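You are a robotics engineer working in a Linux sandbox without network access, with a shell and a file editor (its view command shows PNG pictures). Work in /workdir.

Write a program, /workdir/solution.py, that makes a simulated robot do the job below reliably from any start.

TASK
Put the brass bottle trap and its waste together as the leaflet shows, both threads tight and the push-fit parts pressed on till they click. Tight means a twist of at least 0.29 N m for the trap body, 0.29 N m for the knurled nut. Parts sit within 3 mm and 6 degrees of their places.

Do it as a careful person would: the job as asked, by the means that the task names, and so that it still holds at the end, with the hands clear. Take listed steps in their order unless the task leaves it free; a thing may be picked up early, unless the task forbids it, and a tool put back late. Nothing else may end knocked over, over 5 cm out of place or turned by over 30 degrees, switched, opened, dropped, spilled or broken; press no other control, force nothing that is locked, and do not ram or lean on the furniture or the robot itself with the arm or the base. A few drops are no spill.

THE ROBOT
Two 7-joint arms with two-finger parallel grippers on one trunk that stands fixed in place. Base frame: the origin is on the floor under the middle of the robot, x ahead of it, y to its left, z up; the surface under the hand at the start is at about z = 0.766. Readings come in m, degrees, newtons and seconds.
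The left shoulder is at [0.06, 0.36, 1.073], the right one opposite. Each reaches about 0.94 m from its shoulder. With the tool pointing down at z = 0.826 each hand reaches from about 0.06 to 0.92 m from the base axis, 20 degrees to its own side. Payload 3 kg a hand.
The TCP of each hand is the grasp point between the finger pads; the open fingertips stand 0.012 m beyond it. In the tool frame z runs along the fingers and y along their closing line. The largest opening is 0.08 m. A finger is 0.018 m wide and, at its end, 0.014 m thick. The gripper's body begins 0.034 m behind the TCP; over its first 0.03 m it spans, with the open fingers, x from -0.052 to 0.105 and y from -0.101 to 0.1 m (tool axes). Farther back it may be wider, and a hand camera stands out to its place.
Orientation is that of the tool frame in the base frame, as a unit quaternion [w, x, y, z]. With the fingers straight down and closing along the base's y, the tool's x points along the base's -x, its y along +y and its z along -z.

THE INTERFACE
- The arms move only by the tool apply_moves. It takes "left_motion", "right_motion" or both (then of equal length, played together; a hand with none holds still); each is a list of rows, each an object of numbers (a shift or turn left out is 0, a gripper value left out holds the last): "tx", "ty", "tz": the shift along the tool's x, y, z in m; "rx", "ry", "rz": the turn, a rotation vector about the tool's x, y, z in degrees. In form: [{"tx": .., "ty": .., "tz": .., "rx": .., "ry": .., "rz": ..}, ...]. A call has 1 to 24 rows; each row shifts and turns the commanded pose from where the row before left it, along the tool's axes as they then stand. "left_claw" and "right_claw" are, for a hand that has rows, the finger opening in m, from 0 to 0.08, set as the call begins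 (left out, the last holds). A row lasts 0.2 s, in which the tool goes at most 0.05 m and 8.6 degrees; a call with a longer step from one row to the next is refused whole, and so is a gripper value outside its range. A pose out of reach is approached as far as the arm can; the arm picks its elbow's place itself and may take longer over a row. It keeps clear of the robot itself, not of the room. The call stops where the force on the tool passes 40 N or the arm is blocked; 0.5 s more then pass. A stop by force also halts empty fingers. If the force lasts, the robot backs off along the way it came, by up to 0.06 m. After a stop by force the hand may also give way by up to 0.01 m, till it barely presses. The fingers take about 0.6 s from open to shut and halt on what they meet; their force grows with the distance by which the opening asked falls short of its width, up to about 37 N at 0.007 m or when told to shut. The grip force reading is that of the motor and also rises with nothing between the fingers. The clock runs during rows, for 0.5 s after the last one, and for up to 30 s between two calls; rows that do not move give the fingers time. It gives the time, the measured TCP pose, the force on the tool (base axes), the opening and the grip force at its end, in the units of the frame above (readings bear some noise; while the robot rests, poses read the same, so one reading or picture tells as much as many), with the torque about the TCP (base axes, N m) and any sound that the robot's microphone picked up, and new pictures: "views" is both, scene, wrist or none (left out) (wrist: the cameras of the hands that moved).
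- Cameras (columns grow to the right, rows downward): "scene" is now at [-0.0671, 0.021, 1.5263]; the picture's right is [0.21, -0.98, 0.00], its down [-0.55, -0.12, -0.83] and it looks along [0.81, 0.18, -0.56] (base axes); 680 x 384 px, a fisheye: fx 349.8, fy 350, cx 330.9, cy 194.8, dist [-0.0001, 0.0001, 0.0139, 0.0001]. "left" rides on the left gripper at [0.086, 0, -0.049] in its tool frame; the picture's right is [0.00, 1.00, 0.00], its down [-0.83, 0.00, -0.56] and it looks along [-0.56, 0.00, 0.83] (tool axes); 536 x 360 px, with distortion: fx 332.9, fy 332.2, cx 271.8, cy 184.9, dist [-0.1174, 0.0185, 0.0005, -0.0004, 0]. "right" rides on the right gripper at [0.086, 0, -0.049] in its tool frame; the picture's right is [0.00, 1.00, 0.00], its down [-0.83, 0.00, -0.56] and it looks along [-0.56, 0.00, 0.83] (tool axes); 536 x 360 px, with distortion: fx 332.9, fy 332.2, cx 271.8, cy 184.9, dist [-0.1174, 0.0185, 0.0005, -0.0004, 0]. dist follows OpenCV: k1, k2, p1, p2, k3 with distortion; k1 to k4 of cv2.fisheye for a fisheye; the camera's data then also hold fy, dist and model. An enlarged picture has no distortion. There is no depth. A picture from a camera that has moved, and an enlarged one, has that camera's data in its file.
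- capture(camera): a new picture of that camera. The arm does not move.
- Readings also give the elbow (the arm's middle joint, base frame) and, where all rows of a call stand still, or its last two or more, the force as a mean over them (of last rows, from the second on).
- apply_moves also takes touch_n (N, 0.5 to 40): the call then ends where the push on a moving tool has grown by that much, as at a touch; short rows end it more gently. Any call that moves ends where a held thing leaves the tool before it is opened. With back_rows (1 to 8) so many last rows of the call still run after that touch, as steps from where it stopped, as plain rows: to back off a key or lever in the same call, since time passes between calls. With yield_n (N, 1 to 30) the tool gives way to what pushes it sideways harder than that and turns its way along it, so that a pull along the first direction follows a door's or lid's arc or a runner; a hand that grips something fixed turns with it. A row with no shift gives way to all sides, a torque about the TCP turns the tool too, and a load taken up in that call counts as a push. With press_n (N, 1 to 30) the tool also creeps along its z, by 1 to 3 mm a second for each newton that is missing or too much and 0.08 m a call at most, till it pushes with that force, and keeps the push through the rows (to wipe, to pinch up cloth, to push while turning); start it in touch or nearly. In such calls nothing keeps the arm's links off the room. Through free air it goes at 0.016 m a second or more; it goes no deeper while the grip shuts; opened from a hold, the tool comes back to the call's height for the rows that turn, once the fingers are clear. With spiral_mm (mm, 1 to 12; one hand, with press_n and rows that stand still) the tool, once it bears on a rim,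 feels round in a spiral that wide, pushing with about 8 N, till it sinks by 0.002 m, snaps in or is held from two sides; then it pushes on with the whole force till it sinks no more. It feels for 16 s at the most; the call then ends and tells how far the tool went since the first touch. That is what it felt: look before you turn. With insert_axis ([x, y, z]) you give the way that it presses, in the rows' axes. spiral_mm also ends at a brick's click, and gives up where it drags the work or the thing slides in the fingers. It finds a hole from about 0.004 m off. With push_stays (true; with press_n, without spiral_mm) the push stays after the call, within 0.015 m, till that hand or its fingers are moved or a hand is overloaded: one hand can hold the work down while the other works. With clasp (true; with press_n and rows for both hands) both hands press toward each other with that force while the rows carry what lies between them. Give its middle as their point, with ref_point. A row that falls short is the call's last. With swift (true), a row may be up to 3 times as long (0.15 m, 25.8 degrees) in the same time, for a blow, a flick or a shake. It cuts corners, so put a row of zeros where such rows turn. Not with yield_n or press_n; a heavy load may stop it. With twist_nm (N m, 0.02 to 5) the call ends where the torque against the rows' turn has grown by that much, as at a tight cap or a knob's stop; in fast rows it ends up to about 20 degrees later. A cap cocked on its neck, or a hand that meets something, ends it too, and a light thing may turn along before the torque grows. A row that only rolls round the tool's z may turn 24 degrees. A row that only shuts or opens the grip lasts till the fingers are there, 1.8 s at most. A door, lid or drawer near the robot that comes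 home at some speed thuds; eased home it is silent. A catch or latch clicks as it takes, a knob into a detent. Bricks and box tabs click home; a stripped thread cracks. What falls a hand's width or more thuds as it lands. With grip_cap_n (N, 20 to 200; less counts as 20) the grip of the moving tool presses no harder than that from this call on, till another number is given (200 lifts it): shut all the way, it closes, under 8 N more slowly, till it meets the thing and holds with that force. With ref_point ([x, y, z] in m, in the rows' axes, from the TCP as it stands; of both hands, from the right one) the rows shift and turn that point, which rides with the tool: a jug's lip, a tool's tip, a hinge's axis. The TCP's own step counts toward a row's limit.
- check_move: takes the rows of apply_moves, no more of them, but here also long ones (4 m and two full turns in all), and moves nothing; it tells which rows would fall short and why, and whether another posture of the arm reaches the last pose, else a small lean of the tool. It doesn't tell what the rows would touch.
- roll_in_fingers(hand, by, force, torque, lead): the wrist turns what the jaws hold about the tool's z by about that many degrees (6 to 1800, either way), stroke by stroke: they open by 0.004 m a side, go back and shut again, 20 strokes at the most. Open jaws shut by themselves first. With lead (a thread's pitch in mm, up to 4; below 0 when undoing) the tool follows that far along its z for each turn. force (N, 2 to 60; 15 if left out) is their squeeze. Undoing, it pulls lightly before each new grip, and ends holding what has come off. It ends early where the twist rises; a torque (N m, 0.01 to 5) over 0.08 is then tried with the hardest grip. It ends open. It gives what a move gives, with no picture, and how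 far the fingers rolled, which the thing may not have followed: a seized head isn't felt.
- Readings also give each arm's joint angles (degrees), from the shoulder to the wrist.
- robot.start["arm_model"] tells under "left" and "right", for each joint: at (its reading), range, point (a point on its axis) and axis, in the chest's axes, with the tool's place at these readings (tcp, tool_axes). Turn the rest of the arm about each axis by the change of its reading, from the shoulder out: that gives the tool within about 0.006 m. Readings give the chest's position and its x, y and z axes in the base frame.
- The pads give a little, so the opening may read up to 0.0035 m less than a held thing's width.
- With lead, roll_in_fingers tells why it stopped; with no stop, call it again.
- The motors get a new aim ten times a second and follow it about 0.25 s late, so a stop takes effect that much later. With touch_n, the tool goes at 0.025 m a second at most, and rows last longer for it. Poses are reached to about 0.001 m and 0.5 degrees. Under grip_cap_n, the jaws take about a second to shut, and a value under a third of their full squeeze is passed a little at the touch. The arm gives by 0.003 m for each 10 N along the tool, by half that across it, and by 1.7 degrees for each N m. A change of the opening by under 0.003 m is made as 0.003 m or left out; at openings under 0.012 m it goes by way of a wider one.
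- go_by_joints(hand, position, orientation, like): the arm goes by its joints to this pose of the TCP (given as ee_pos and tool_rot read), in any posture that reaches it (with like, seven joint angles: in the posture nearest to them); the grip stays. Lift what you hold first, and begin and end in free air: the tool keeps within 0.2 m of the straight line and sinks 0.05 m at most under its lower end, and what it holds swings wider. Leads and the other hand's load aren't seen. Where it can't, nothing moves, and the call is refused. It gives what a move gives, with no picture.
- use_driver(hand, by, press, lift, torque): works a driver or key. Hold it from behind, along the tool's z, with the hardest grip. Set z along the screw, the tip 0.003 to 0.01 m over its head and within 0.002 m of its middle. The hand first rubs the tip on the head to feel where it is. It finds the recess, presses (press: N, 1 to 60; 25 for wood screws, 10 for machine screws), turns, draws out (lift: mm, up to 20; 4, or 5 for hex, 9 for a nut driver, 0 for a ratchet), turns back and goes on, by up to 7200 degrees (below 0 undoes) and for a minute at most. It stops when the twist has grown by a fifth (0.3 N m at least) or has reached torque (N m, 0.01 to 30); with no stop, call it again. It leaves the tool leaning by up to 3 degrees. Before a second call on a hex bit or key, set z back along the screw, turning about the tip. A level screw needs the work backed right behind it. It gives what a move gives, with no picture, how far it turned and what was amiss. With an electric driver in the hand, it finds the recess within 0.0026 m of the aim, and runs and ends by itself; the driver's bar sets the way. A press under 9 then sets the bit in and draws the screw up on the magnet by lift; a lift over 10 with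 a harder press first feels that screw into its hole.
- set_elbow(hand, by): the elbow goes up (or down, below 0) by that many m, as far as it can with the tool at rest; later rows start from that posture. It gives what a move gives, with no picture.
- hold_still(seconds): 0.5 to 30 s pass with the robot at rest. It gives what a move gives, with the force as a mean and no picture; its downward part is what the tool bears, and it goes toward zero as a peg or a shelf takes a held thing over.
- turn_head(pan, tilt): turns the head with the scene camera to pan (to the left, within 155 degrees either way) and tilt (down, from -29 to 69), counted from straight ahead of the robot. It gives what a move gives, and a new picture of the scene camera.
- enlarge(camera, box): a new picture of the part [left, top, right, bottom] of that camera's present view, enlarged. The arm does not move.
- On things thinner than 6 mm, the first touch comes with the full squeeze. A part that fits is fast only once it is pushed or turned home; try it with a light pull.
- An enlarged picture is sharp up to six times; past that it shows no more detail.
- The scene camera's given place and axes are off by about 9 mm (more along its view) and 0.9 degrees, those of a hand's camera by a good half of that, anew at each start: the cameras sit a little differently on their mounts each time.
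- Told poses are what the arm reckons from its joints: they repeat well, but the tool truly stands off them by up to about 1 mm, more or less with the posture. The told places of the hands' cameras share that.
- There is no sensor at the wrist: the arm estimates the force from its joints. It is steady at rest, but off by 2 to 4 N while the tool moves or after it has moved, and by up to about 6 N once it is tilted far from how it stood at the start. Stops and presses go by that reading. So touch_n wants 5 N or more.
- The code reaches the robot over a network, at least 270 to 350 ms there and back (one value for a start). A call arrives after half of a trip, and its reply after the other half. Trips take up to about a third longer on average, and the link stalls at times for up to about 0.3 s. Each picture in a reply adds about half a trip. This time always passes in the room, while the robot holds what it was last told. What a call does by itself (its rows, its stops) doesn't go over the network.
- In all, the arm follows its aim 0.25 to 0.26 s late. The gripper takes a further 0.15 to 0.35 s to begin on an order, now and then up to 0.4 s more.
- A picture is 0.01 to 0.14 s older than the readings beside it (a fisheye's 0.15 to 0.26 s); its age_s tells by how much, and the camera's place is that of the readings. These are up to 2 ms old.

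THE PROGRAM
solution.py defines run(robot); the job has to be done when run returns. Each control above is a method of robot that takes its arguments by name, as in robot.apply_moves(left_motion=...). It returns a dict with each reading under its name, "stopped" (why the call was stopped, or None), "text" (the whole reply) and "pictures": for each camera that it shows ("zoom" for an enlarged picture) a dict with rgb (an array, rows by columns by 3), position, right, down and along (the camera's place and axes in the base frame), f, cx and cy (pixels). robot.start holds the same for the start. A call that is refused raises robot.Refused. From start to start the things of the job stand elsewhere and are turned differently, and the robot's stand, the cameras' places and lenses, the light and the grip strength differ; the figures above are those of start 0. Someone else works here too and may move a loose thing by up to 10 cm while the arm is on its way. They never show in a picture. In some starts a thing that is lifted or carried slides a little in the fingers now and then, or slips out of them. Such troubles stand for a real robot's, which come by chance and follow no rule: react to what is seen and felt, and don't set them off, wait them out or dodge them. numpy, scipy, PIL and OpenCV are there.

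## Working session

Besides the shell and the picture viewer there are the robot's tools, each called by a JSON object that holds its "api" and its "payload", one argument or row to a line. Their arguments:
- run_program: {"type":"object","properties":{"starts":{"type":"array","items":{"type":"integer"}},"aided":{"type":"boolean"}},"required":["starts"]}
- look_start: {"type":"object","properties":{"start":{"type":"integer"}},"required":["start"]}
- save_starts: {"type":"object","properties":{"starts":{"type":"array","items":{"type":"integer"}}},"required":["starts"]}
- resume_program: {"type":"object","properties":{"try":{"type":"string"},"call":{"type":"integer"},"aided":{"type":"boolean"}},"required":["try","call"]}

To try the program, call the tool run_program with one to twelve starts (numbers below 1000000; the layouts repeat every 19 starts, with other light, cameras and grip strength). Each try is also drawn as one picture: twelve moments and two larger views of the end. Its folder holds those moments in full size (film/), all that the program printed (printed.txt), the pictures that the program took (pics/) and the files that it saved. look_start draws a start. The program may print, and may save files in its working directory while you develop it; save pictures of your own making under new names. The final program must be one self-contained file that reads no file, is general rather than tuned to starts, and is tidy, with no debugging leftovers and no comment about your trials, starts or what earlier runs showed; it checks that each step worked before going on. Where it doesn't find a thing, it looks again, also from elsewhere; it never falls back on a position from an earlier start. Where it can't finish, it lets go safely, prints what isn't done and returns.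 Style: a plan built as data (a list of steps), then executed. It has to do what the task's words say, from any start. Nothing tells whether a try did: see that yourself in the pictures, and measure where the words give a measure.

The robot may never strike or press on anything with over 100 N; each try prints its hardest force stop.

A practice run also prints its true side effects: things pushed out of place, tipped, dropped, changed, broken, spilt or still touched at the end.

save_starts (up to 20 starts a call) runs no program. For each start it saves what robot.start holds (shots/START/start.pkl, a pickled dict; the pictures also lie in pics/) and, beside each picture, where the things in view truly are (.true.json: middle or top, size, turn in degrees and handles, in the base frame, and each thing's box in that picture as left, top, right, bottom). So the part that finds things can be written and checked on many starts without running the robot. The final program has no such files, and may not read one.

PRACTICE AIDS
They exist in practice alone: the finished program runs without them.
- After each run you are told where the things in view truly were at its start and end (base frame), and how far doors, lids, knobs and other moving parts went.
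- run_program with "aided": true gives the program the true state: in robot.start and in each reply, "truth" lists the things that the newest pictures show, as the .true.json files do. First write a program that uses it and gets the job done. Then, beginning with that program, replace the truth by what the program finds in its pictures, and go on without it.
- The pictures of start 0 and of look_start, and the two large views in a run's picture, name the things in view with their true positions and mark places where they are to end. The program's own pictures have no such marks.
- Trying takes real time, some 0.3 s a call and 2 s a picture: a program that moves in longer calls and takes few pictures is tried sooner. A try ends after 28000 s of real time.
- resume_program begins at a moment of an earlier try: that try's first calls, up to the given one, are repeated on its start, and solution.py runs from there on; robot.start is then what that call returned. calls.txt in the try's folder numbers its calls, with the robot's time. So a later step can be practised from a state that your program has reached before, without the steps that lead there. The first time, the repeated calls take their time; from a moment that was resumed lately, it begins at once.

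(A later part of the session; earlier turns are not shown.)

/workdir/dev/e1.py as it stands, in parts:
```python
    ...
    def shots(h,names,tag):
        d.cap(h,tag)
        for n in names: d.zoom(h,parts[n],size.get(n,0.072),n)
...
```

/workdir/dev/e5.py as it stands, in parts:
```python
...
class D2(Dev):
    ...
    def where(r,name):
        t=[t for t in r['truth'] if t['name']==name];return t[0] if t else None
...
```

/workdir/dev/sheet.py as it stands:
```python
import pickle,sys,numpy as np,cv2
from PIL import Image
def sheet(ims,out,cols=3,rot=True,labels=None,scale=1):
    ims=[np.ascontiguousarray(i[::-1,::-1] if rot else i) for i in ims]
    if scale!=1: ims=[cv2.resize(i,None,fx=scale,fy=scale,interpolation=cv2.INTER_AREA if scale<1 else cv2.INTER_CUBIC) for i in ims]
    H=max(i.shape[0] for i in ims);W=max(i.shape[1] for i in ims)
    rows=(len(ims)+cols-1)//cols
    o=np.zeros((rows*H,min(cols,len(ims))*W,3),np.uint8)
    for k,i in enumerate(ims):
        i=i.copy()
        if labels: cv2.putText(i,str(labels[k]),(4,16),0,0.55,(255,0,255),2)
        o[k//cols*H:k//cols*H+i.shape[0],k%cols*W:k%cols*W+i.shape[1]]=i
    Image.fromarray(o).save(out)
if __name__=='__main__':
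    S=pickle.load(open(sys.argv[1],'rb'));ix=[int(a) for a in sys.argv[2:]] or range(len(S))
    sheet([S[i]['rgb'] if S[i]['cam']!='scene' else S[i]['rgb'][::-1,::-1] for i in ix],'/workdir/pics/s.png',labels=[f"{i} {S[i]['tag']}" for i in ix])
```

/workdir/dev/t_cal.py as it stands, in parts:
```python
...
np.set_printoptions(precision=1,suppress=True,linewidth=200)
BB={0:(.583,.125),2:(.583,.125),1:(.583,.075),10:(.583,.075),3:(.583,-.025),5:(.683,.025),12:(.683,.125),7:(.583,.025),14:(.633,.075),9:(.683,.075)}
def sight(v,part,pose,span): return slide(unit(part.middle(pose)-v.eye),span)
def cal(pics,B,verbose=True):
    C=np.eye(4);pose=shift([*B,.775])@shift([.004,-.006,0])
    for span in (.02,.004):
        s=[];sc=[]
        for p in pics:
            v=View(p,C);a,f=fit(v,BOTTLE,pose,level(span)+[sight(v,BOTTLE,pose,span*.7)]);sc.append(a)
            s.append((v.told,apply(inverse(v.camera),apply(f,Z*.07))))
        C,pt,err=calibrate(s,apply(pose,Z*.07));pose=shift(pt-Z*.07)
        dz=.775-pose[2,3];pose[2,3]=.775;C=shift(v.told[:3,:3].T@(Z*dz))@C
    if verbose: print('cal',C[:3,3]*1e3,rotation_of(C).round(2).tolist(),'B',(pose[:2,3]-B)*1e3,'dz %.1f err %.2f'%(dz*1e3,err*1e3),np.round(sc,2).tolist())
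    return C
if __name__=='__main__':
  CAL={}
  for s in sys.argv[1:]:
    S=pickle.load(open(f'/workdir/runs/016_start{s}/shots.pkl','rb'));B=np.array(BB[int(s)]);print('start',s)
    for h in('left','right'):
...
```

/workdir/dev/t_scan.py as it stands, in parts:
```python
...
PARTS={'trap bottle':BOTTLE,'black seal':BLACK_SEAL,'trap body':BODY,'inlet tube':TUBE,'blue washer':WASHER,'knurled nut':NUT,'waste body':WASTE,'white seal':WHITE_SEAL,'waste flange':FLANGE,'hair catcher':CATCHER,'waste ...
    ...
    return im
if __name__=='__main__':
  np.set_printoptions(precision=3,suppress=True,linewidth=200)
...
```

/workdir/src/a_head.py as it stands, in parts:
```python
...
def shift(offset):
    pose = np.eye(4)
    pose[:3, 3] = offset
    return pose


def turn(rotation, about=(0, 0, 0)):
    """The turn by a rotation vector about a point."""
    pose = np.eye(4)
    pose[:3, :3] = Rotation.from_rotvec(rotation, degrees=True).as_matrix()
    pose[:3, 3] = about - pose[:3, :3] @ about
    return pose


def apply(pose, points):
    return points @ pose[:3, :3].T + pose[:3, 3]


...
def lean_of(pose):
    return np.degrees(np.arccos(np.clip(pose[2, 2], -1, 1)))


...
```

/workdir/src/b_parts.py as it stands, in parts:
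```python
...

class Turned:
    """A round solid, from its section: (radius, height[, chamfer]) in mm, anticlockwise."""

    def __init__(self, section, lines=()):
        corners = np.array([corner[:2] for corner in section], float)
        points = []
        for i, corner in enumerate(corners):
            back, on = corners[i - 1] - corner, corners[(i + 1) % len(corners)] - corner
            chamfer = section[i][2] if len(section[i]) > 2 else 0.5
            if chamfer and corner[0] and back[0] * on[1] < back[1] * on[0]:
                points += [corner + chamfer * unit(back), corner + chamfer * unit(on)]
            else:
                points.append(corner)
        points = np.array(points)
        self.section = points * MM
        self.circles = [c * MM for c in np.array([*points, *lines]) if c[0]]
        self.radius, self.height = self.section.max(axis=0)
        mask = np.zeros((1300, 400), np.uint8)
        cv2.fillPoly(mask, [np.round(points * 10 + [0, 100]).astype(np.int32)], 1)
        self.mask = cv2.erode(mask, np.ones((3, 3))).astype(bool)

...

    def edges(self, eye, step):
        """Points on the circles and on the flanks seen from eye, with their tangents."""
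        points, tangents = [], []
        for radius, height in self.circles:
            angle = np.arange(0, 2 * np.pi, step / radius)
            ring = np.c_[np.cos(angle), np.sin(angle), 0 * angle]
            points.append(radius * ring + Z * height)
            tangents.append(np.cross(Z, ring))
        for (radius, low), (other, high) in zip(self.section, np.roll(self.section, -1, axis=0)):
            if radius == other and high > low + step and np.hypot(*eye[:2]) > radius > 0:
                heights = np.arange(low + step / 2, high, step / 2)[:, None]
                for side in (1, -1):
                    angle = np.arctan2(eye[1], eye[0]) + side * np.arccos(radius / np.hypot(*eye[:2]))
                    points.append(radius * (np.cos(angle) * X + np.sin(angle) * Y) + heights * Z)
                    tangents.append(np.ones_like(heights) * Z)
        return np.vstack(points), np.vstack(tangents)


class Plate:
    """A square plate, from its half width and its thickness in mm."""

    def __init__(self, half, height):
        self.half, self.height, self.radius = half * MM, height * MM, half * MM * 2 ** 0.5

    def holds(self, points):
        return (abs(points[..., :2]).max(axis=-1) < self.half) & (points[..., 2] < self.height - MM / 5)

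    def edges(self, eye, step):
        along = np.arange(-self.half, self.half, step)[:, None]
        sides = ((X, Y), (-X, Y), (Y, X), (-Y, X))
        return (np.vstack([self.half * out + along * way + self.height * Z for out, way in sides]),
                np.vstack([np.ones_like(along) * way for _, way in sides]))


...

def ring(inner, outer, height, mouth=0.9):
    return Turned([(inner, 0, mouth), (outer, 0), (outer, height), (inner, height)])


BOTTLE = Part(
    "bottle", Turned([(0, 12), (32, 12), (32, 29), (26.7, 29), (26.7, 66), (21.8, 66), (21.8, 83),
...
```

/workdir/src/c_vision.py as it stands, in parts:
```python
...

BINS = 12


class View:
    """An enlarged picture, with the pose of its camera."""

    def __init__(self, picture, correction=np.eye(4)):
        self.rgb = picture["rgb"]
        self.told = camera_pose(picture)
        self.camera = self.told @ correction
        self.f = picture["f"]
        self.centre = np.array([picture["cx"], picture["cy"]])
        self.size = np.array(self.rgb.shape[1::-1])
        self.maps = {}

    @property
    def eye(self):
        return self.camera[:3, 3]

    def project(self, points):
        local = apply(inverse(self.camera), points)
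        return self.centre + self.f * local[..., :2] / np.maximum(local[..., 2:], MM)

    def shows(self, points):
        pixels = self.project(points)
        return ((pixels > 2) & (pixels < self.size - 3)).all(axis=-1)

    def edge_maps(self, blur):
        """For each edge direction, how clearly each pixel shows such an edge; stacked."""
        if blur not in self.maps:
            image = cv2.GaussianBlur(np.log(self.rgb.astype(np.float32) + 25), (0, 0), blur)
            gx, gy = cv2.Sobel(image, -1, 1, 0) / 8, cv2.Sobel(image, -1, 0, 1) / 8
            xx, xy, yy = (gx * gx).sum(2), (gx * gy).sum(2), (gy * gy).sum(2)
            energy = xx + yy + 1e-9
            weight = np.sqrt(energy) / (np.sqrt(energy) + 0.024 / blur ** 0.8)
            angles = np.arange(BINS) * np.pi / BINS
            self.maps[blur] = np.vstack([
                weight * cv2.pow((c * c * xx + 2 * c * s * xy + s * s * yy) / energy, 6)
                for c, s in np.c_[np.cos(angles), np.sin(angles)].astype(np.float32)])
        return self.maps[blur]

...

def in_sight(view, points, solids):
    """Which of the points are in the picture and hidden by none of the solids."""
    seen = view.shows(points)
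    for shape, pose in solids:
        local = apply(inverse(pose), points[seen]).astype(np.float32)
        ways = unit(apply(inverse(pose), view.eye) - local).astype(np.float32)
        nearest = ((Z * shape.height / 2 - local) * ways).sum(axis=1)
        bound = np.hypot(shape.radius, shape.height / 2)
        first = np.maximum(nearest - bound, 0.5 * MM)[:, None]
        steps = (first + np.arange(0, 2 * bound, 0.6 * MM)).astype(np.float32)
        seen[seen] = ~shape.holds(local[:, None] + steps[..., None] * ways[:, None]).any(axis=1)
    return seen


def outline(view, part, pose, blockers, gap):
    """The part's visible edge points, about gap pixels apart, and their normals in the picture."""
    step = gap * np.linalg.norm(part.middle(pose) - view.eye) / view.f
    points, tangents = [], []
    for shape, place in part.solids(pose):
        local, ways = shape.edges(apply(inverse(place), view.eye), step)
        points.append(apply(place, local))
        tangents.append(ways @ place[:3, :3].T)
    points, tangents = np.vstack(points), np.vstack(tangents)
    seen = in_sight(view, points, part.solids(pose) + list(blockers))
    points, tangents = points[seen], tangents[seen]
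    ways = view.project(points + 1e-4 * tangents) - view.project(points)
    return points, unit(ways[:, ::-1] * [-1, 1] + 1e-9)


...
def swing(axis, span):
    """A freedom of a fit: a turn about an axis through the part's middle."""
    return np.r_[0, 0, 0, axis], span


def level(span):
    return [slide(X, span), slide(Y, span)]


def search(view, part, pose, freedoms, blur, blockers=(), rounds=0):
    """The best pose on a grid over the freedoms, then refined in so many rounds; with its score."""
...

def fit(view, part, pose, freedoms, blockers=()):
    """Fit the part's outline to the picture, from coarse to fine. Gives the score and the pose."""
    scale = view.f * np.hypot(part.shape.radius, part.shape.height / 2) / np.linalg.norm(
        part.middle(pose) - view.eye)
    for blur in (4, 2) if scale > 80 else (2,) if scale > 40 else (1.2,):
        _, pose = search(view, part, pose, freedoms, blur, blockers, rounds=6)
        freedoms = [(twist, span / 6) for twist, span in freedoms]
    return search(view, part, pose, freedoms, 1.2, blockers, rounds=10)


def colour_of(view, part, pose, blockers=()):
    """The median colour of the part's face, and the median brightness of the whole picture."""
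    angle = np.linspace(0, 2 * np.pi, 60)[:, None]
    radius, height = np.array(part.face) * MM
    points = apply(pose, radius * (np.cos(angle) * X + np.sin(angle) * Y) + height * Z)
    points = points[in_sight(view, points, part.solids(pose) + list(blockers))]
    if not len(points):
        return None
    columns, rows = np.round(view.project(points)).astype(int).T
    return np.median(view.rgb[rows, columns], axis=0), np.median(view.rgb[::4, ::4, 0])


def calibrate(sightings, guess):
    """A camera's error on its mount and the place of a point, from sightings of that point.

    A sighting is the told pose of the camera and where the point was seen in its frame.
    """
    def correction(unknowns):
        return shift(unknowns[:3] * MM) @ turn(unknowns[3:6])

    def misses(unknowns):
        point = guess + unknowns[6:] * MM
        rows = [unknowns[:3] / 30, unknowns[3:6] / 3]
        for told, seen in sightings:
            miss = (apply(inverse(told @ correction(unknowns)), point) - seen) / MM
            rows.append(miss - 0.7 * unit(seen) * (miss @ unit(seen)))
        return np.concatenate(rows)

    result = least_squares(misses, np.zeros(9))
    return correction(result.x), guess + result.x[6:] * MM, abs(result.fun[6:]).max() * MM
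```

```bash
cd /workdir; python3 - <<'E'
import re
s=open('src/b_parts.py').read()
a=s.index('class Plate:'); b=s.index('def ring(')
s=s[:a]+'''class Block:
    """A box, from its extents along x, y and z in mm."""

    def __init__(self, *extents):
        self.low, self.high = np.array(extents).T * MM
        self.centre, self.reach = (self.low + self.high) / 2, np.linalg.norm(self.high - self.low) / 2

    def holds(self, points):
        return ((points > self.low) & (points < self.high - MM / 5)).all(axis=-1)

    def distance(self, points):
        beyond = np.maximum(self.low - points, points - self.high)
        return np.linalg.norm(np.maximum(beyond, 0), axis=-1) + np.minimum(beyond.max(axis=-1), 0)

    def skin(self, step):
        """Points all over its surface."""
        ticks = [np.linspace(a, b, int((b - a) / step) + 2) for a, b in zip(self.low, self.high)]
        points = np.array(list(itertools.product(*ticks)))
        return points[((points == self.low) | (points == self.high)).any(axis=1)]

    def edges(self, eye, step):
        """Points on the edges of its top face, with their tangents."""
        points, tangents = [], []
        for axis, way in enumerate((X, Y)):
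            along = np.arange(0, self.high[axis] - self.low[axis], step)[:, None]
            points += [self.high - along * way, np.r_[self.low[:2], self.high[2]] + along * way]
            tangents += [np.ones_like(along) * way] * 2
        return np.vstack(points), np.vstack(tangents)


@dataclass(eq=False)
class Part:
    """A part of the kit. Its frame has the origin in its foot and z along its axis. Sizes in mm."""
    name: str
    shape: Turned
    colour: str
    seat: float = 0         # height of its foot over the board in the finished trap
    pinch: float = 0        # height at which the fingers take it
    width: float = 0        # its width there
    tips: float = 0         # height under which the fingertips may not reach
    wall: float = 0         # for a soft ring, which is taken by its wall: the wall's radius
    ledge: tuple = (0, 0)   # to press it down: the fingers' opening and the height they bear on
    pedestal: float = 0     # height of the pedestal it is laid out on
    rests: tuple = ()       # leans at which it can come to rest other than upright
    extra: tuple = ()       # a piece that is not round about its axis: shape and pose

    def solids(self, pose):
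        return [(self.shape, pose)] + ([(self.extra[0], pose @ self.extra[1])] if self.extra else [])

    def middle(self, pose):
        return apply(pose, self.shape.centre)

    def resting(self, lean, heading):
        """Its pose when it lies on the plane z = 0 with its middle over the origin."""
        pose = turn(Z * heading) @ turn(Y * lean) @ shift(-self.shape.centre)
        return shift(-Z * self.lowest(pose)) @ pose

    def lowest(self, pose):
        return pose[2, 3] + (self.shape.section @ [-np.hypot(*pose[:2, 2]), pose[2, 2]]).min()

    def highest(self, pose):
        return pose[2, 3] + (self.shape.section @ [np.hypot(*pose[:2, 2]), pose[2, 2]]).max()


'''+s[b:]
a=s.index('        mask = np.zeros'); b=s.index('    def edges(self, eye, step):')
s=s[:a]+'''        self.centre, self.reach = Z * self.height / 2, np.hypot(self.radius, self.height / 2)
        mask = np.zeros((1300, 400), np.uint8)
        cv2.fillPoly(mask, [np.round(points * 10 + [0, 100]).astype(np.int32)], 1)
        self.mask = cv2.erode(mask, np.ones((3, 3))).astype(bool)
        self.field = cv2.distanceTransform(1 - mask, cv2.DIST_L2, 5) * MM / 10

    @staticmethod
    def cells(points):
        """The nearest cells of the section's grid, and how far off that grid the points are."""
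        across, up = np.hypot(points[..., 0], points[..., 1]) * 1e4 + 0.5, points[..., 2] * 1e4 + 100.5
        columns, rows = np.minimum(across, 399), np.clip(up, 0, 1299)
        return (rows.astype(int), columns.astype(int)), (across - columns, up - rows)

    def holds(self, points):
        return self.mask[self.cells(points)[0]]

    def distance(self, points):
        cells, beyond = self.cells(points)
        return np.hypot(self.field[cells], np.hypot(*beyond) * MM / 10)

    def skin(self, step):
        """Points all over its surface."""
        circles = []
        for one, other in zip(self.section, np.roll(self.section, -1, axis=0)):
            count = int(np.linalg.norm(other - one) / step + 0.8)
            circles += [one + (other - one) * (i + 0.5) / count for i in range(count)]
        return np.vstack([circle(radius, step) * radius + Z * height
                          for radius, height in circles if radius])

'''+s[b:]
s=s.replace('''            angle = np.arange(0, 2 * np.pi, step / radius)
            ring = np.c_[np.cos(angle), np.sin(angle), 0 * angle]
            points.append(radius * ring + Z * height)
            tangents.append(np.cross(Z, ring))
''','''            ways = circle(radius, step)
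            points.append(ways * radius + Z * height)
            tangents.append(np.cross(Z, ways))
''')
s=s.replace('''class Turned:''','''def circle(radius, step):
    """Directions to points that lie a step apart on a circle."""
    angle = np.arange(0, 2 * np.pi, step / radius)
    return np.c_[np.cos(angle), np.sin(angle), 0 * angle]


class Turned:''')
a=s.index('BOTTLE = Part(')
s=s[:a]+'''STAND = Block((-55, 55), (-55, 55), (0, 12))
BOTTLE = Part(
    "bottle", Turned([(0, 12), (32, 12), (32, 29), (26.7, 29), (26.7, 66), (21.8, 66), (21.8, 83),
                      (18.7, 83, 1.1), (18.7, 20, 0), (0, 20)], lines=[(26.7, 62.5)]),
    "brass", extra=(STAND, np.eye(4)))
BLACK_SEAL = Part(
    "black seal", ring(22.3, 26.7, 5), "dark",
    seat=66, pinch=4, width=4.9, tips=3.6, wall=23.6, ledge=(45.4, 5), pedestal=8)
BODY = Part(
    "trap body", Turned([(22.3, 0), (26.7, 0), (26.7, 52), (20.4, 52), (20.4, 66), (16.2, 66, 1.3),
                         (16.2, 12, 0), (22.3, 12)], lines=[(26.7, 13), (26.7, 48.5)]),
    "brass", seat=71, pinch=61, width=40.8, tips=54.5, ledge=(28, 66),
    extra=(ring(13, 15.5, 36, 0.5), shift([0.0215, 0, 0.0315]) @ turn(Y * 90)))
TUBE = Part(
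    "inlet tube", Turned([(14.4, 0, 0), (15.7, 0), (15.7, 110), (14.4, 110, 0)]), "brass",
    seat=93, pinch=92, width=31.4, tips=70, ledge=(18, 110), rests=(90,))
WASHER = Part(
    "blue washer", ring(16.2, 19.7, 7, 0.8), "blue",
    seat=137, pinch=4, width=39.4, tips=0.8, ledge=(33.4, 7), pedestal=8)
NUT = Part(
    "knurled nut", Turned([(20.9, 0), (24.7, 0), (24.7, 19), (16.3, 19, 0.9), (16.3, 16, 0),
                           (20.9, 16)]),
    "brass", seat=128, pinch=11, width=49.4, tips=3.5, ledge=(36, 19), rests=(90,))
WASTE = Part(
    "waste body", Turned([(16.2, 0), (19.3, 0), (19.3, 40), (28.7, 40), (28.7, 44), (19.6, 44),
                          (19.6, 50), (16.7, 50, 0.7), (16.7, 38), (9.7, 38), (9.7, 16, 0), (16.2, 16)],
                         lines=[(19.3, 16), (19.3, 18.5)]),
    "brass", seat=187, pinch=42, width=57.4, tips=28, ledge=(24, 50), rests=(77,))
WHITE_SEAL = Part(
    "white seal", ring(20.1, 28.7, 6), "white",
    seat=231, pinch=5, width=8.9, tips=3.6, wall=23.6, ledge=(42, 6), pedestal=8)
FLANGE = Part(
    "flange", Turned([(13.7, 0), (16.4, 0), (16.4, 12), (28.7, 12), (28.7, 18, 1), (13.7, 18, 1)]),
    "brass", seat=225, pinch=15, width=57.4, tips=6, ledge=(28, 18), rests=(44,))
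CATCHER = Part(
    "hair catcher", Turned([(0, 0), (13.2, 0), (13.2, 14), (11.5, 14, 0), (11.5, 2), (6, 2), (6, 36),
                            (0, 36)]),
    "dark", seat=225, pinch=31, width=12, tips=21, ledge=(0, 36), rests=(108,))
DOME = Part(
    "dome", Turned([(6.4, 0), (10.2, 0), (10.2, 10), (26.9, 10), (26.9, 14.5), (0, 17), (0, 10),
                    (6.4, 10)]),
    "brass", seat=251, pinch=12, width=53.8, tips=3, ledge=(0, 17), rests=(31,))


'''
open('src/b_parts.py','w').write(s)

s=open('src/c_vision.py').read()
s=s.replace('''BINS = 12
''','''BINS = 12
# A colour is a range of blue over red (1 for grey) and a range of brightness (1 for the median).
COLOURS = {"brass": ((0, 0.5), (0, 9)), "blue": ((1.5, 99), (0, 9)),
           "white": ((0.8, 1.25), (1.1, 9)), "dark": ((0.7, 1.5), (0, 0.7))}
''')
s=s.replace('''    """An enlarged picture, with the pose of its camera."""

    def __init__(self, picture, correction=np.eye(4)):
        self.rgb = picture["rgb"]
''','''    """An enlarged picture, with the pose of its camera and that camera's blue over red for grey."""

    def __init__(self, picture, correction, grey):
        self.rgb = picture["rgb"]
        self.grey = grey
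''')
s=s.replace('''    def edge_maps(self, blur):''','''    def coloured(self, colour):
        """The mask of the pixels of a colour."""
        image = cv2.GaussianBlur(self.rgb.astype(np.float32) + 3, (0, 0), 1)
        tint, light = image[..., 2] / image[..., 0] / self.grey, image[..., 0] / np.median(image[..., 0])
        (cold, warm), (dim, bright) = COLOURS[colour]
        return ((tint > cold) & (tint < warm) & (light > dim) & (light < bright)).astype(np.uint8)

    def share(self, mask, points):
        """The share of the points (along the last axis but one) that fall on the mask."""
        pixels = np.clip(np.round(self.project(points)), 0, self.size - 1).astype(int)
        return (mask[pixels[..., 1], pixels[..., 0]] * self.shows(points)).mean(axis=-1)

    def blank(self, mask, solids):
        """Clear the mask where the solids stand."""
        for shape, pose in solids:
            pixels = self.project(apply(pose, shape.skin(shape.reach / 8)))
            cv2.fillConvexPoly(mask, cv2.convexHull(np.clip(pixels, -2e4, 2e4).astype(np.int32)), 0)

    def edge_maps(self, blur):''')
s=s.replace('''        nearest = ((Z * shape.height / 2 - local) * ways).sum(axis=1)
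        bound = np.hypot(shape.radius, shape.height / 2)
        first = np.maximum(nearest - bound, 0.5 * MM)[:, None]
        steps = (first + np.arange(0, 2 * bound, 0.6 * MM)).astype(np.float32)
''','''        nearest = ((shape.centre - local) * ways).sum(axis=1)
        first = np.maximum(nearest - shape.reach, 0.5 * MM)[:, None]
        steps = (first + np.arange(0, 2 * shape.reach, 0.6 * MM)).astype(np.float32)
''')
s=s.replace('''    scale = view.f * np.hypot(part.shape.radius, part.shape.height / 2) / np.linalg.norm(
        part.middle(pose) - view.eye)
''','''    scale = view.f * part.shape.reach / np.linalg.norm(part.middle(pose) - view.eye)
''')
a=s.index('def colour_of'); b=s.index('def calibrate')
s=s[:a]+'''def scan(view, part, spots, mask, leans):
    """Fits of the part, upright or at rest on its side, at those spots where the mask suits it."""
    spots = spots[view.shows(spots)]
    if not len(spots):
        return []
    hits = []
    skin = part.shape.skin(part.shape.reach / 5)
    for lean in leans:
        for heading in range(0, 360, 20) if lean or part.extra else [0]:
            rest = part.resting(lean, heading)
            sample = shift(spots.mean(axis=0)) @ rest
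            seen = apply(rest, skin[in_sight(view, apply(sample, skin), [(part.shape, sample)])])
            if len(seen):
                fills = view.share(mask, spots[:, None] + seen[::len(seen) // 40 + 1])
                hits += [(fills[i], spots[i], rest) for i in peaks(spots, fills)]
    hits = [(fill, *search(view, part, shift(spot) @ rest, level(0.008), coarse(view, part, spot)))
            for fill, spot, rest in hits]
    hits.sort(key=lambda hit: -hit[0] * hit[1])
    best = []
    for fill, _, pose in hits:
        if len(best) < 5 and all(np.linalg.norm(part.middle(pose) - part.middle(other)) > 0.02
                                 or pose[:3, 2] @ other[:3, 2] < 0.8 for _, other in best):
            turning = [swing(Z, 12)] if lean_of(pose) > 1 or part.extra else []
            score, pose = fit(view, part, pose, level(0.004) + turning)
            best.append((score * fill ** 0.5, pose))
    return best


def peaks(spots, fills):
    """The indices of the best filled spots, well apart from each other."""
    fills = fills.copy()
    while fills.max() > 0.5:
        best = fills.argmax()
        fills[np.linalg.norm(spots - spots[best], axis=1) < 0.03] = 0
        yield best


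def coarse(view, part, point):
    """The blur with which to begin looking for the part at a point."""
    scale = view.f * part.shape.reach / np.linalg.norm(point - view.eye)
    return 4 if scale > 80 else 2 if scale > 40 else 1.2


'''+s[b:]
s=s.replace('''    scale = view.f * part.shape.reach / np.linalg.norm(part.middle(pose) - view.eye)
    for blur in (4, 2) if scale > 80 else (2,) if scale > 40 else (1.2,):
''','''    for blur in {4: (4, 2), 2: (2,), 1.2: (1.2,)}[coarse(view, part, part.middle(pose))]:
''')
open('src/c_vision.py','w').write(s)
s=open('dev/t_scan.py').read()
s=s[:s.index("if __name__")]+'''BB={0:(.583,.125),2:(.583,.125),1:(.583,.075),10:(.583,.075),3:(.583,-.025),5:(.683,.025),12:(.683,.125),7:(.583,.025),14:(.633,.075),9:(.683,.075)}
def grey_of(s,cam):
    im=pickle.load(open(f'/workdir/shots/{s}/start.pkl','rb'))['pictures'][cam]['rgb'].astype(float)+3
    return np.percentile(im[...,2]/im[...,0],70)
if __name__=='__main__':
  np.set_printoptions(precision=3,suppress=True,linewidth=200)
  for s in sys.argv[2:]:
    S=pickle.load(open(f'/workdir/runs/016_start{s}/shots.pkl','rb'));pic=S[2] if sys.argv[1]=='a' else S[-3];g=grey_of(s,'scene');v=View(pic,np.eye(4),g);T={t['name']:t for t in pic['truth']}
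    B=np.r_[BB[int(s)],.775];sc,p=fit(v,BOTTLE,shift(B),level(.05));v.camera=shift(B-p[:3,3])@v.camera;print('start',s,'grey %.2f'%g,'bottle %.2f'%sc)
    G=np.array([(x,y,0) for x in np.arange(-.33,.22,.008) for y in np.arange(-.38,.35,.008) if not(x>.085 and y<.06)])
    G[:,2]=np.where((G[:,0]>-.1)&(G[:,1]<.21),0,-.009)
    for n,part in list(PARTS.items())[1:]:
        t0=time.time();m=v.coloured(part.colour);v.blank(m,BOTTLE.solids(shift(B)))
        hits=sorted(scan(v,part,G+B+Z*part.pedestal*MM,m,(0,)+part.rests),key=lambda h:-h[0])
        c=np.array(T[n]['centre'][:2]) if n in T else np.zeros(2)
        print('%-13s'%n,' | '.join('%.2f %s L%d'%(sc,((part.middle(p)[:2]-c)*1e3).round().astype(int),lean_of(p)) for sc,p in hits[:4]),'%.1fs'%(time.time()-t0))
'''
open('dev/t_scan.py','w').write(s)
E
cd dev; python3 t_scan.py a 1 2 3
```

```text
start 1 grey 0.90 bottle 0.62
black seal    0.18 [ 112 -528] L0 0.1s
trap body     0.52 [ 9 15] L0 | 0.33 [-163 -276] L0 | 0.32 [-111 -334] L0 | 0.26 [-187 -442] L0 7.3s
inlet tube    0.73 [ 7 -2] L0 | 0.58 [45  7] L89 | 0.53 [45  7] L89 | 0.40 [30  3] L0 2.9s
blue washer    0.1s
knurled nut   0.59 [192 301] L89 | 0.59 [0 0] L0 | 0.56 [191 301] L89 | 0.50 [-59  64] L0 3.6s
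waste body    0.54 [-1  0] L0 | 0.43 [173 295] L0 | 0.39 [3 0] L77 | 0.39 [  -6 -185] L77 5.1s
white seal    0.64 [-2  1] L0 | 0.14 [-78 338] L0 | 0.13 [-77 383] L0 | 0.12 [-166  391] L0 0.4s
waste flange  0.56 [-5  1] L0 | 0.51 [ 24 179] L0 | 0.51 [182 436] L43 | 0.48 [80 25] L0 3.4s
hair catcher  0.45 [1 2] L108 | 0.31 [ 219 -392] L108 | 0.30 [-1 -7] L108 | 0.29 [-1  2] L0 1.4s
waste dome    0.68 [-2 -1] L0 | 0.60 [-94 -22] L31 | 0.58 [-58 153] L0 | 0.55 [-11  89] L0 2.7s
start 2 grey 0.93 bottle 0.62
black seal    0.16 [ 110 -522] L0 | 0.11 [ -40 -520] L0 0.1s
trap body     0.53 [ 4 15] L0 | 0.33 [-163 -273] L0 | 0.29 [-111 -334] L0 | 0.25 [-197 -441] L0 4.1s
inlet tube    0.81 [1 1] L89 | 0.73 [1 1] L89 | 0.45 [274 204] L89 | 0.40 [19  1] L89 1.8s
blue washer    0.1s
knurled nut   0.59 [-213  148] L89 | 0.59 [-198  143] L89 | 0.59 [-198  143] L89 | 0.59 [-3  3] L0 2.8s
waste body    0.55 [-2  2] L0 | 0.40 [-133   81] L77 | 0.40 [  -4 -182] L77 | 0.38 [ -26 -168] L0 4.7s
white seal    0.67 [-2  4] L0 | 0.27 [-84 133] L0 | 0.16 [-79 334] L0 | 0.16 [-86 271] L0 0.7s
waste flange  0.59 [-4  6] L0 | 0.51 [ 23 183] L0 | 0.50 [181 457] L43 | 0.46 [79 29] L0 3.6s
hair catcher  0.48 [0 2] L0 | 0.46 [4 2] L108 | 0.33 [-2 -7] L108 | 0.33 [-2  8] L108 1.9s
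waste dome    0.72 [-3  4] L0 | 0.62 [-88 -21] L0 | 0.58 [-59 158] L0 | 0.56 [114 466] L0 3.0s
start 3 grey 0.92 bottle 0.63
black seal    0.62 [ 1 -2] L0 0.1s
trap body     0.48 [ 2 15] L0 | 0.34 [-158 -271] L0 | 0.32 [-106 -325] L0 | 0.28 [-178 -435] L0 6.5s
inlet tube    0.71 [ 1 -1] L0 | 0.55 [39  3] L89 | 0.54 [39  3] L89 | 0.43 [32  2] L0 2.8s
blue washer    0.1s
knurled nut   0.64 [3 2] L0 | 0.53 [159 307] L89 | 0.52 [149 306] L89 | 0.50 [-12   7] L89 3.7s
waste body    0.55 [2 1] L0 | 0.44 [166 293] L0 | 0.41 [   4 -178] L77 | 0.38 [ -19 -166] L0 4.7s
white seal    0.67 [4 1] L0 | 0.29 [170 518] L0 | 0.23 [  0 467] L0 | 0.17 [247 536] L0 0.6s
waste flange  0.56 [4 2] L0 | 0.53 [ 27 174] L0 | 0.50 [175 432] L43 | 0.47 [86 28] L0 4.0s
hair catcher  0.53 [3 1] L0 | 0.47 [8 0] L108 | 0.34 [ 0 -7] L108 | 0.33 [4 8] L108 1.5s
waste dome    0.72 [4 1] L0 | 0.65 [-80 -25] L0 | 0.59 [-6 92] L0 | 0.58 [-57 153] L0 2.8s
```

```bash
cd /workdir; python3 - <<'E'
s=open('src/c_vision.py').read()
a=s.index('def scan('); b=s.index('def peaks(')
s=s[:a]+'''def scan(view, part, spots, mask):
    """Fits of the part, upright or at rest on its side, at those spots where the mask suits it."""
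    gaps = cv2.distanceTransform(1 - mask, cv2.DIST_L2, 3)
    middles = spots + Z * part.shape.height / 3
    spots = spots[view.share(gaps < scale_of(view, part, spots.mean(axis=0)), middles[:, None]) > 0]
    if not len(spots):
        return []
    hits = []
    skin = part.shape.skin(part.shape.reach / 6)
    for lean in (0, *part.rests):
        for heading in range(0, 360, 20) if lean or part.extra else [0]:
            rest = part.resting(lean, heading)
            sample = shift(spots.mean(axis=0)) @ rest
            seen = apply(rest, skin[unhidden(view, apply(sample, skin), [(part.shape, sample)])])
            fills = view.share(gaps < 1.5, spots[:, None] + seen[::len(seen) // 30 + 1])
            for i in peaks(spots, fills):
                blur = blurs_for(view, part, spots[i])[0]
                hits.append((fills[i], *search(view, part, shift(spots[i]) @ rest, level(0.008), blur)))
    best = []
    for fill, _, pose in sorted(hits, key=lambda hit: -hit[0] * hit[1]):
        if len(best) < 8 and all(np.linalg.norm(part.middle(pose) - part.middle(other)) > 0.02
                                 or pose[:3, 2] @ other[:3, 2] < 0.8 for _, other in best):
            score, pose = fit(view, part, pose, lying_freely(part, pose, 0.004))
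            best.append((score * fill ** 0.5, pose))
    return best


def lying_freely(part, pose, span):
    """The freedoms of a part that rests on a level surface."""
    return level(span) + ([swing(Z, 12)] if lean_of(pose) > 10 or part.extra else [])


'''+s[b:]
a=s.index('def coarse('); b=s.index('def calibrate(')
s=s[:a]+s[b:]
s=s.replace('''def fit(view, part''','''def scale_of(view, part, point):
    """Half the size of the part at a point, in pixels."""
    return view.f * part.shape.reach / np.linalg.norm(point - view.eye)


def blurs_for(view, part, point):
    scale = scale_of(view, part, point)
    return (4, 2) if scale > 80 else (2,) if scale > 40 else (1.2,)


def fit(view, part''')
s=s.replace("{4: (4, 2), 2: (2,), 1.2: (1.2,)}[coarse(view, part, part.middle(pose))]","blurs_for(view, part, part.middle(pose))")
s=s.replace('''def in_sight(view, points, solids):
    """Which of the points are in the picture and hidden by none of the solids."""
    seen = view.shows(points)
''','''def unhidden(view, points, solids):
    """Which of the points none of the solids hides from the camera."""
    seen = np.ones(len(points), bool)
''')
s=s.replace('''    seen = in_sight(view, points, part.solids(pose) + list(blockers))
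''','''    seen = view.shows(points)
    seen[seen] = unhidden(view, points[seen], part.solids(pose) + list(blockers))
''')
s=s.replace("while fills.max() > 0.5:","while fills.max() > 0.6:")
open('src/c_vision.py','w').write(s)
s=open('dev/t_scan.py').read()
s=s.replace(".008) for y",".004) for y").replace(".35,.008)",".35,.004)").replace(",m,(0,)+part.rests)",",m)")
open('dev/t_scan.py','w').write(s)
E
cd dev; python3 t_scan.py a 1 5 & python3 t_scan.py b 2 9 12 > /tmp/o2; wait; cat /tmp/o2
```

```text
start 1 grey 0.90 bottle 0.62
black seal    0.73 [3 0] L0 | 0.19 [ 111 -528] L0 0.2s
trap body     0.53 [ 9 16] L0 | 0.35 [-162 -272] L0 | 0.34 [-111 -334] L0 | 0.29 [-188 -442] L0 6.6s
inlet tube    0.74 [ 7 -2] L0 | 0.59 [45  7] L89 | 0.58 [45  7] L89 | 0.39 [30  3] L0 3.5s
blue washer   0.72 [6 1] L0 0.1s
knurled nut   0.61 [0 0] L0 | 0.54 [-16   2] L89 | 0.50 [-58  64] L0 | 0.48 [112 371] L89 4.3s
waste body    0.54 [-1  0] L0 | 0.43 [173 295] L0 | 0.42 [ -27 -171] L0 | 0.39 [  -6 -186] L77 6.6s
white seal    0.75 [-2  1] L0 | 0.16 [-84 143] L0 | 0.16 [-89 282] L0 | 0.14 [-80 316] L0 0.6s
waste flange  0.60 [-5  1] L0 | 0.53 [ 24 179] L0 | 0.52 [182 436] L43 | 0.50 [-12   2] L43 4.2s
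hair catcher  0.51 [1 2] L108 | 0.34 [11  2] L108 | 0.33 [ 219 -392] L108 | 0.33 [ -36 -406] L108 1.6s
waste dome    0.71 [-2 -1] L0 | 0.63 [-94 -22] L31 | 0.59 [118 462] L0 | 0.56 [-7 89] L31 4.4s
start 5 grey 0.99 bottle 0.61
black seal    0.75 [2 1] L0 | 0.21 [ 106 -529] L0 0.2s
trap body     0.55 [ 6 16] L0 | 0.36 [-119 -330] L0 | 0.36 [-168 -270] L0 | 0.26 [-160 -282] L0 6.5s
inlet tube    0.73 [ 5 -2] L0 | 0.54 [42  2] L89 | 0.52 [44  2] L89 | 0.42 [-10  37] L89 3.6s
blue washer   0.72 [3 1] L0 0.1s
knurled nut   0.62 [-2 -1] L0 | 0.59 [161 305] L89 | 0.58 [161 305] L89 | 0.51 [128 368] L0 3.4s
waste body    0.56 [-4  1] L0 | 0.41 [175 294] L0 | 0.40 [  -8 -180] L77 | 0.38 [-1  1] L77 4.9s
white seal    0.74 [-4  1] L0 | 0.32 [185 516] L0 | 0.28 [ -1 480] L0 | 0.24 [280 511] L0 0.8s
waste flange  0.59 [-5  0] L0 | 0.52 [ 24 175] L0 | 0.50 [78 25] L0 | 0.49 [ 72 114] L0 3.4s
hair catcher  0.60 [-1 -1] L0 | 0.50 [1 0] L108 | 0.43 [ -4 263] L108 | 0.36 [-3  7] L108 1.8s
waste dome    0.71 [-3 -2] L0 | 0.58 [-61 155] L0 | 0.54 [-90 -27] L0 | 0.54 [-7 89] L31 3.8s
start 2 grey 0.93 bottle 0.61
black seal    0.78 [2 0] L0 | 0.16 [ 110 -520] L0 | 0.12 [ -37 -520] L0 0.2s
trap body     0.57 [ 3 16] L0 | 0.35 [-164 -270] L0 | 0.32 [-111 -331] L0 | 0.28 [-190 -441] L0 4.8s
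inlet tube    0.75 [1 1] L89 | 0.74 [1 1] L89 | 0.44 [274 202] L89 | 0.41 [19  1] L89 3.2s
blue washer   0.73 [ 2 -1] L0 0.1s
knurled nut   0.62 [-3  4] L0 | 0.59 [-179  146] L89 | 0.59 [-198  143] L89 | 0.57 [-181  146] L89 3.4s
waste body    0.54 [-3  1] L0 | 0.43 [171 294] L0 | 0.41 [ -26 -168] L0 | 0.40 [  -4 -182] L77 5.1s
white seal    0.82 [-2  3] L0 | 0.21 [-82 234] L0 | 0.19 [-81  98] L0 | 0.16 [-79 336] L0 0.8s
waste flange  0.64 [-4  6] L0 | 0.51 [ 23 182] L0 | 0.50 [-10   7] L44 | 0.48 [82 53] L0 4.1s
hair catcher  0.55 [-1  2] L0 | 0.52 [4 2] L108 | 0.40 [  34 -262] L108 | 0.38 [-1 -6] L108 1.8s
waste dome    0.70 [-3  3] L0 | 0.65 [-90 -45] L0 | 0.58 [110 439] L0 | 0.55 [-12  68] L31 4.7s
start 9 grey 0.94 bottle 0.53
black seal    0.72 [ 3 -5] L0 | 0.19 [ 116 -517] L0 | 0.17 [  63 -519] L0 | 0.15 [  31 -520] L0 0.4s
trap body     0.49 [-5 10] L0 | 0.34 [-111 -326] L0 | 0.33 [-157 -270] L0 | 0.28 [-186 -436] L0 7.7s
inlet tube    0.61 [-13  -5] L0 | 0.53 [30  3] L89 | 0.51 [30  3] L89 | 0.37 [-8 -7] L89 3.4s
blue washer   0.77 [-1 -5] L0 0.1s
knurled nut   0.65 [2 7] L0 | 0.57 [140 304] L89 | 0.57 [178 312] L89 | 0.57 [181 312] L89 4.2s
waste body    0.52 [4 4] L0 | 0.41 [5 4] L77 | 0.40 [157 289] L0 | 0.40 [   4 -175] L77 6.3s
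white seal    0.74 [9 5] L0 | 0.19 [-83 148] L0 | 0.19 [149 447] L0 | 0.18 [-79 378] L0 1.0s
waste flange  0.58 [7 8] L0 | 0.49 [ 77 121] L0 | 0.45 [ 32 179] L0 | 0.44 [3 9] L44 5.0s
hair catcher  0.54 [2 3] L0 | 0.51 [6 4] L108 | 0.42 [ -7 257] L108 | 0.38 [ 1 -5] L108 2.1s
waste dome    0.66 [4 8] L31 | 0.60 [-76 -25] L0 | 0.59 [106 443] L0 | 0.57 [-50 147] L0 3.9s
start 12 grey 0.95 bottle 0.56
black seal    0.66 [1 0] L0 | 0.16 [ 110 -525] L0 | 0.13 [  60 -529] L0 | 0.10 [  38 -521] L0 0.2s
trap body     0.54 [ 1 14] L0 | 0.33 [-116 -332] L0 | 0.30 [-164 -277] L0 | 0.27 [ 16 -17] L0 6.1s
inlet tube    0.68 [-2 -2] L0 | 0.55 [39  7] L89 | 0.53 [41  8] L89 | 0.38 [25  4] L0 3.7s
blue washer   0.70 [ 1 -2] L0 0.1s
knurled nut   0.61 [1 2] L0 | 0.48 [189 299] L89 | 0.48 [188 299] L89 | 0.48 [124 371] L0 4.1s
waste body    0.52 [1 1] L0 | 0.40 [2 3] L77 | 0.40 [168 300] L0 | 0.37 [  -2 -172] L77 5.8s
white seal    0.80 [1 4] L0 | 0.26 [263 287] L0 | 0.20 [-80 336] L0 | 0.20 [-79 231] L0 1.3s
waste flange  0.54 [0 3] L0 | 0.50 [ 29 173] L0 | 0.47 [ 73 116] L0 | 0.45 [149 414] L44 4.4s
hair catcher  0.52 [1 2] L0 | 0.47 [3 1] L108 | 0.43 [ -6 261] L108 | 0.36 [  42 -249] L108 2.2s
waste dome    0.67 [2 3] L0 | 0.57 [-84 -24] L0 | 0.56 [117 458] L0 | 0.53 [-55 151] L0 4.1s
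```

```bash
cd /workdir; python3 - <<'E'
import sys,pickle;sys.path.insert(0,'dev')
from sheet import sheet
S=pickle.load(open('runs/016_start10/shots.pkl','rb'))
ix=[10,11,13,22,25,26,28,29,46,49,50,52]
sheet([S[i]['rgb'] for i in ix],'pics/s.png',cols=4,labels=[S[i]['tag'] for i in ix],scale=.85)
E
```

```text
(no output)
```

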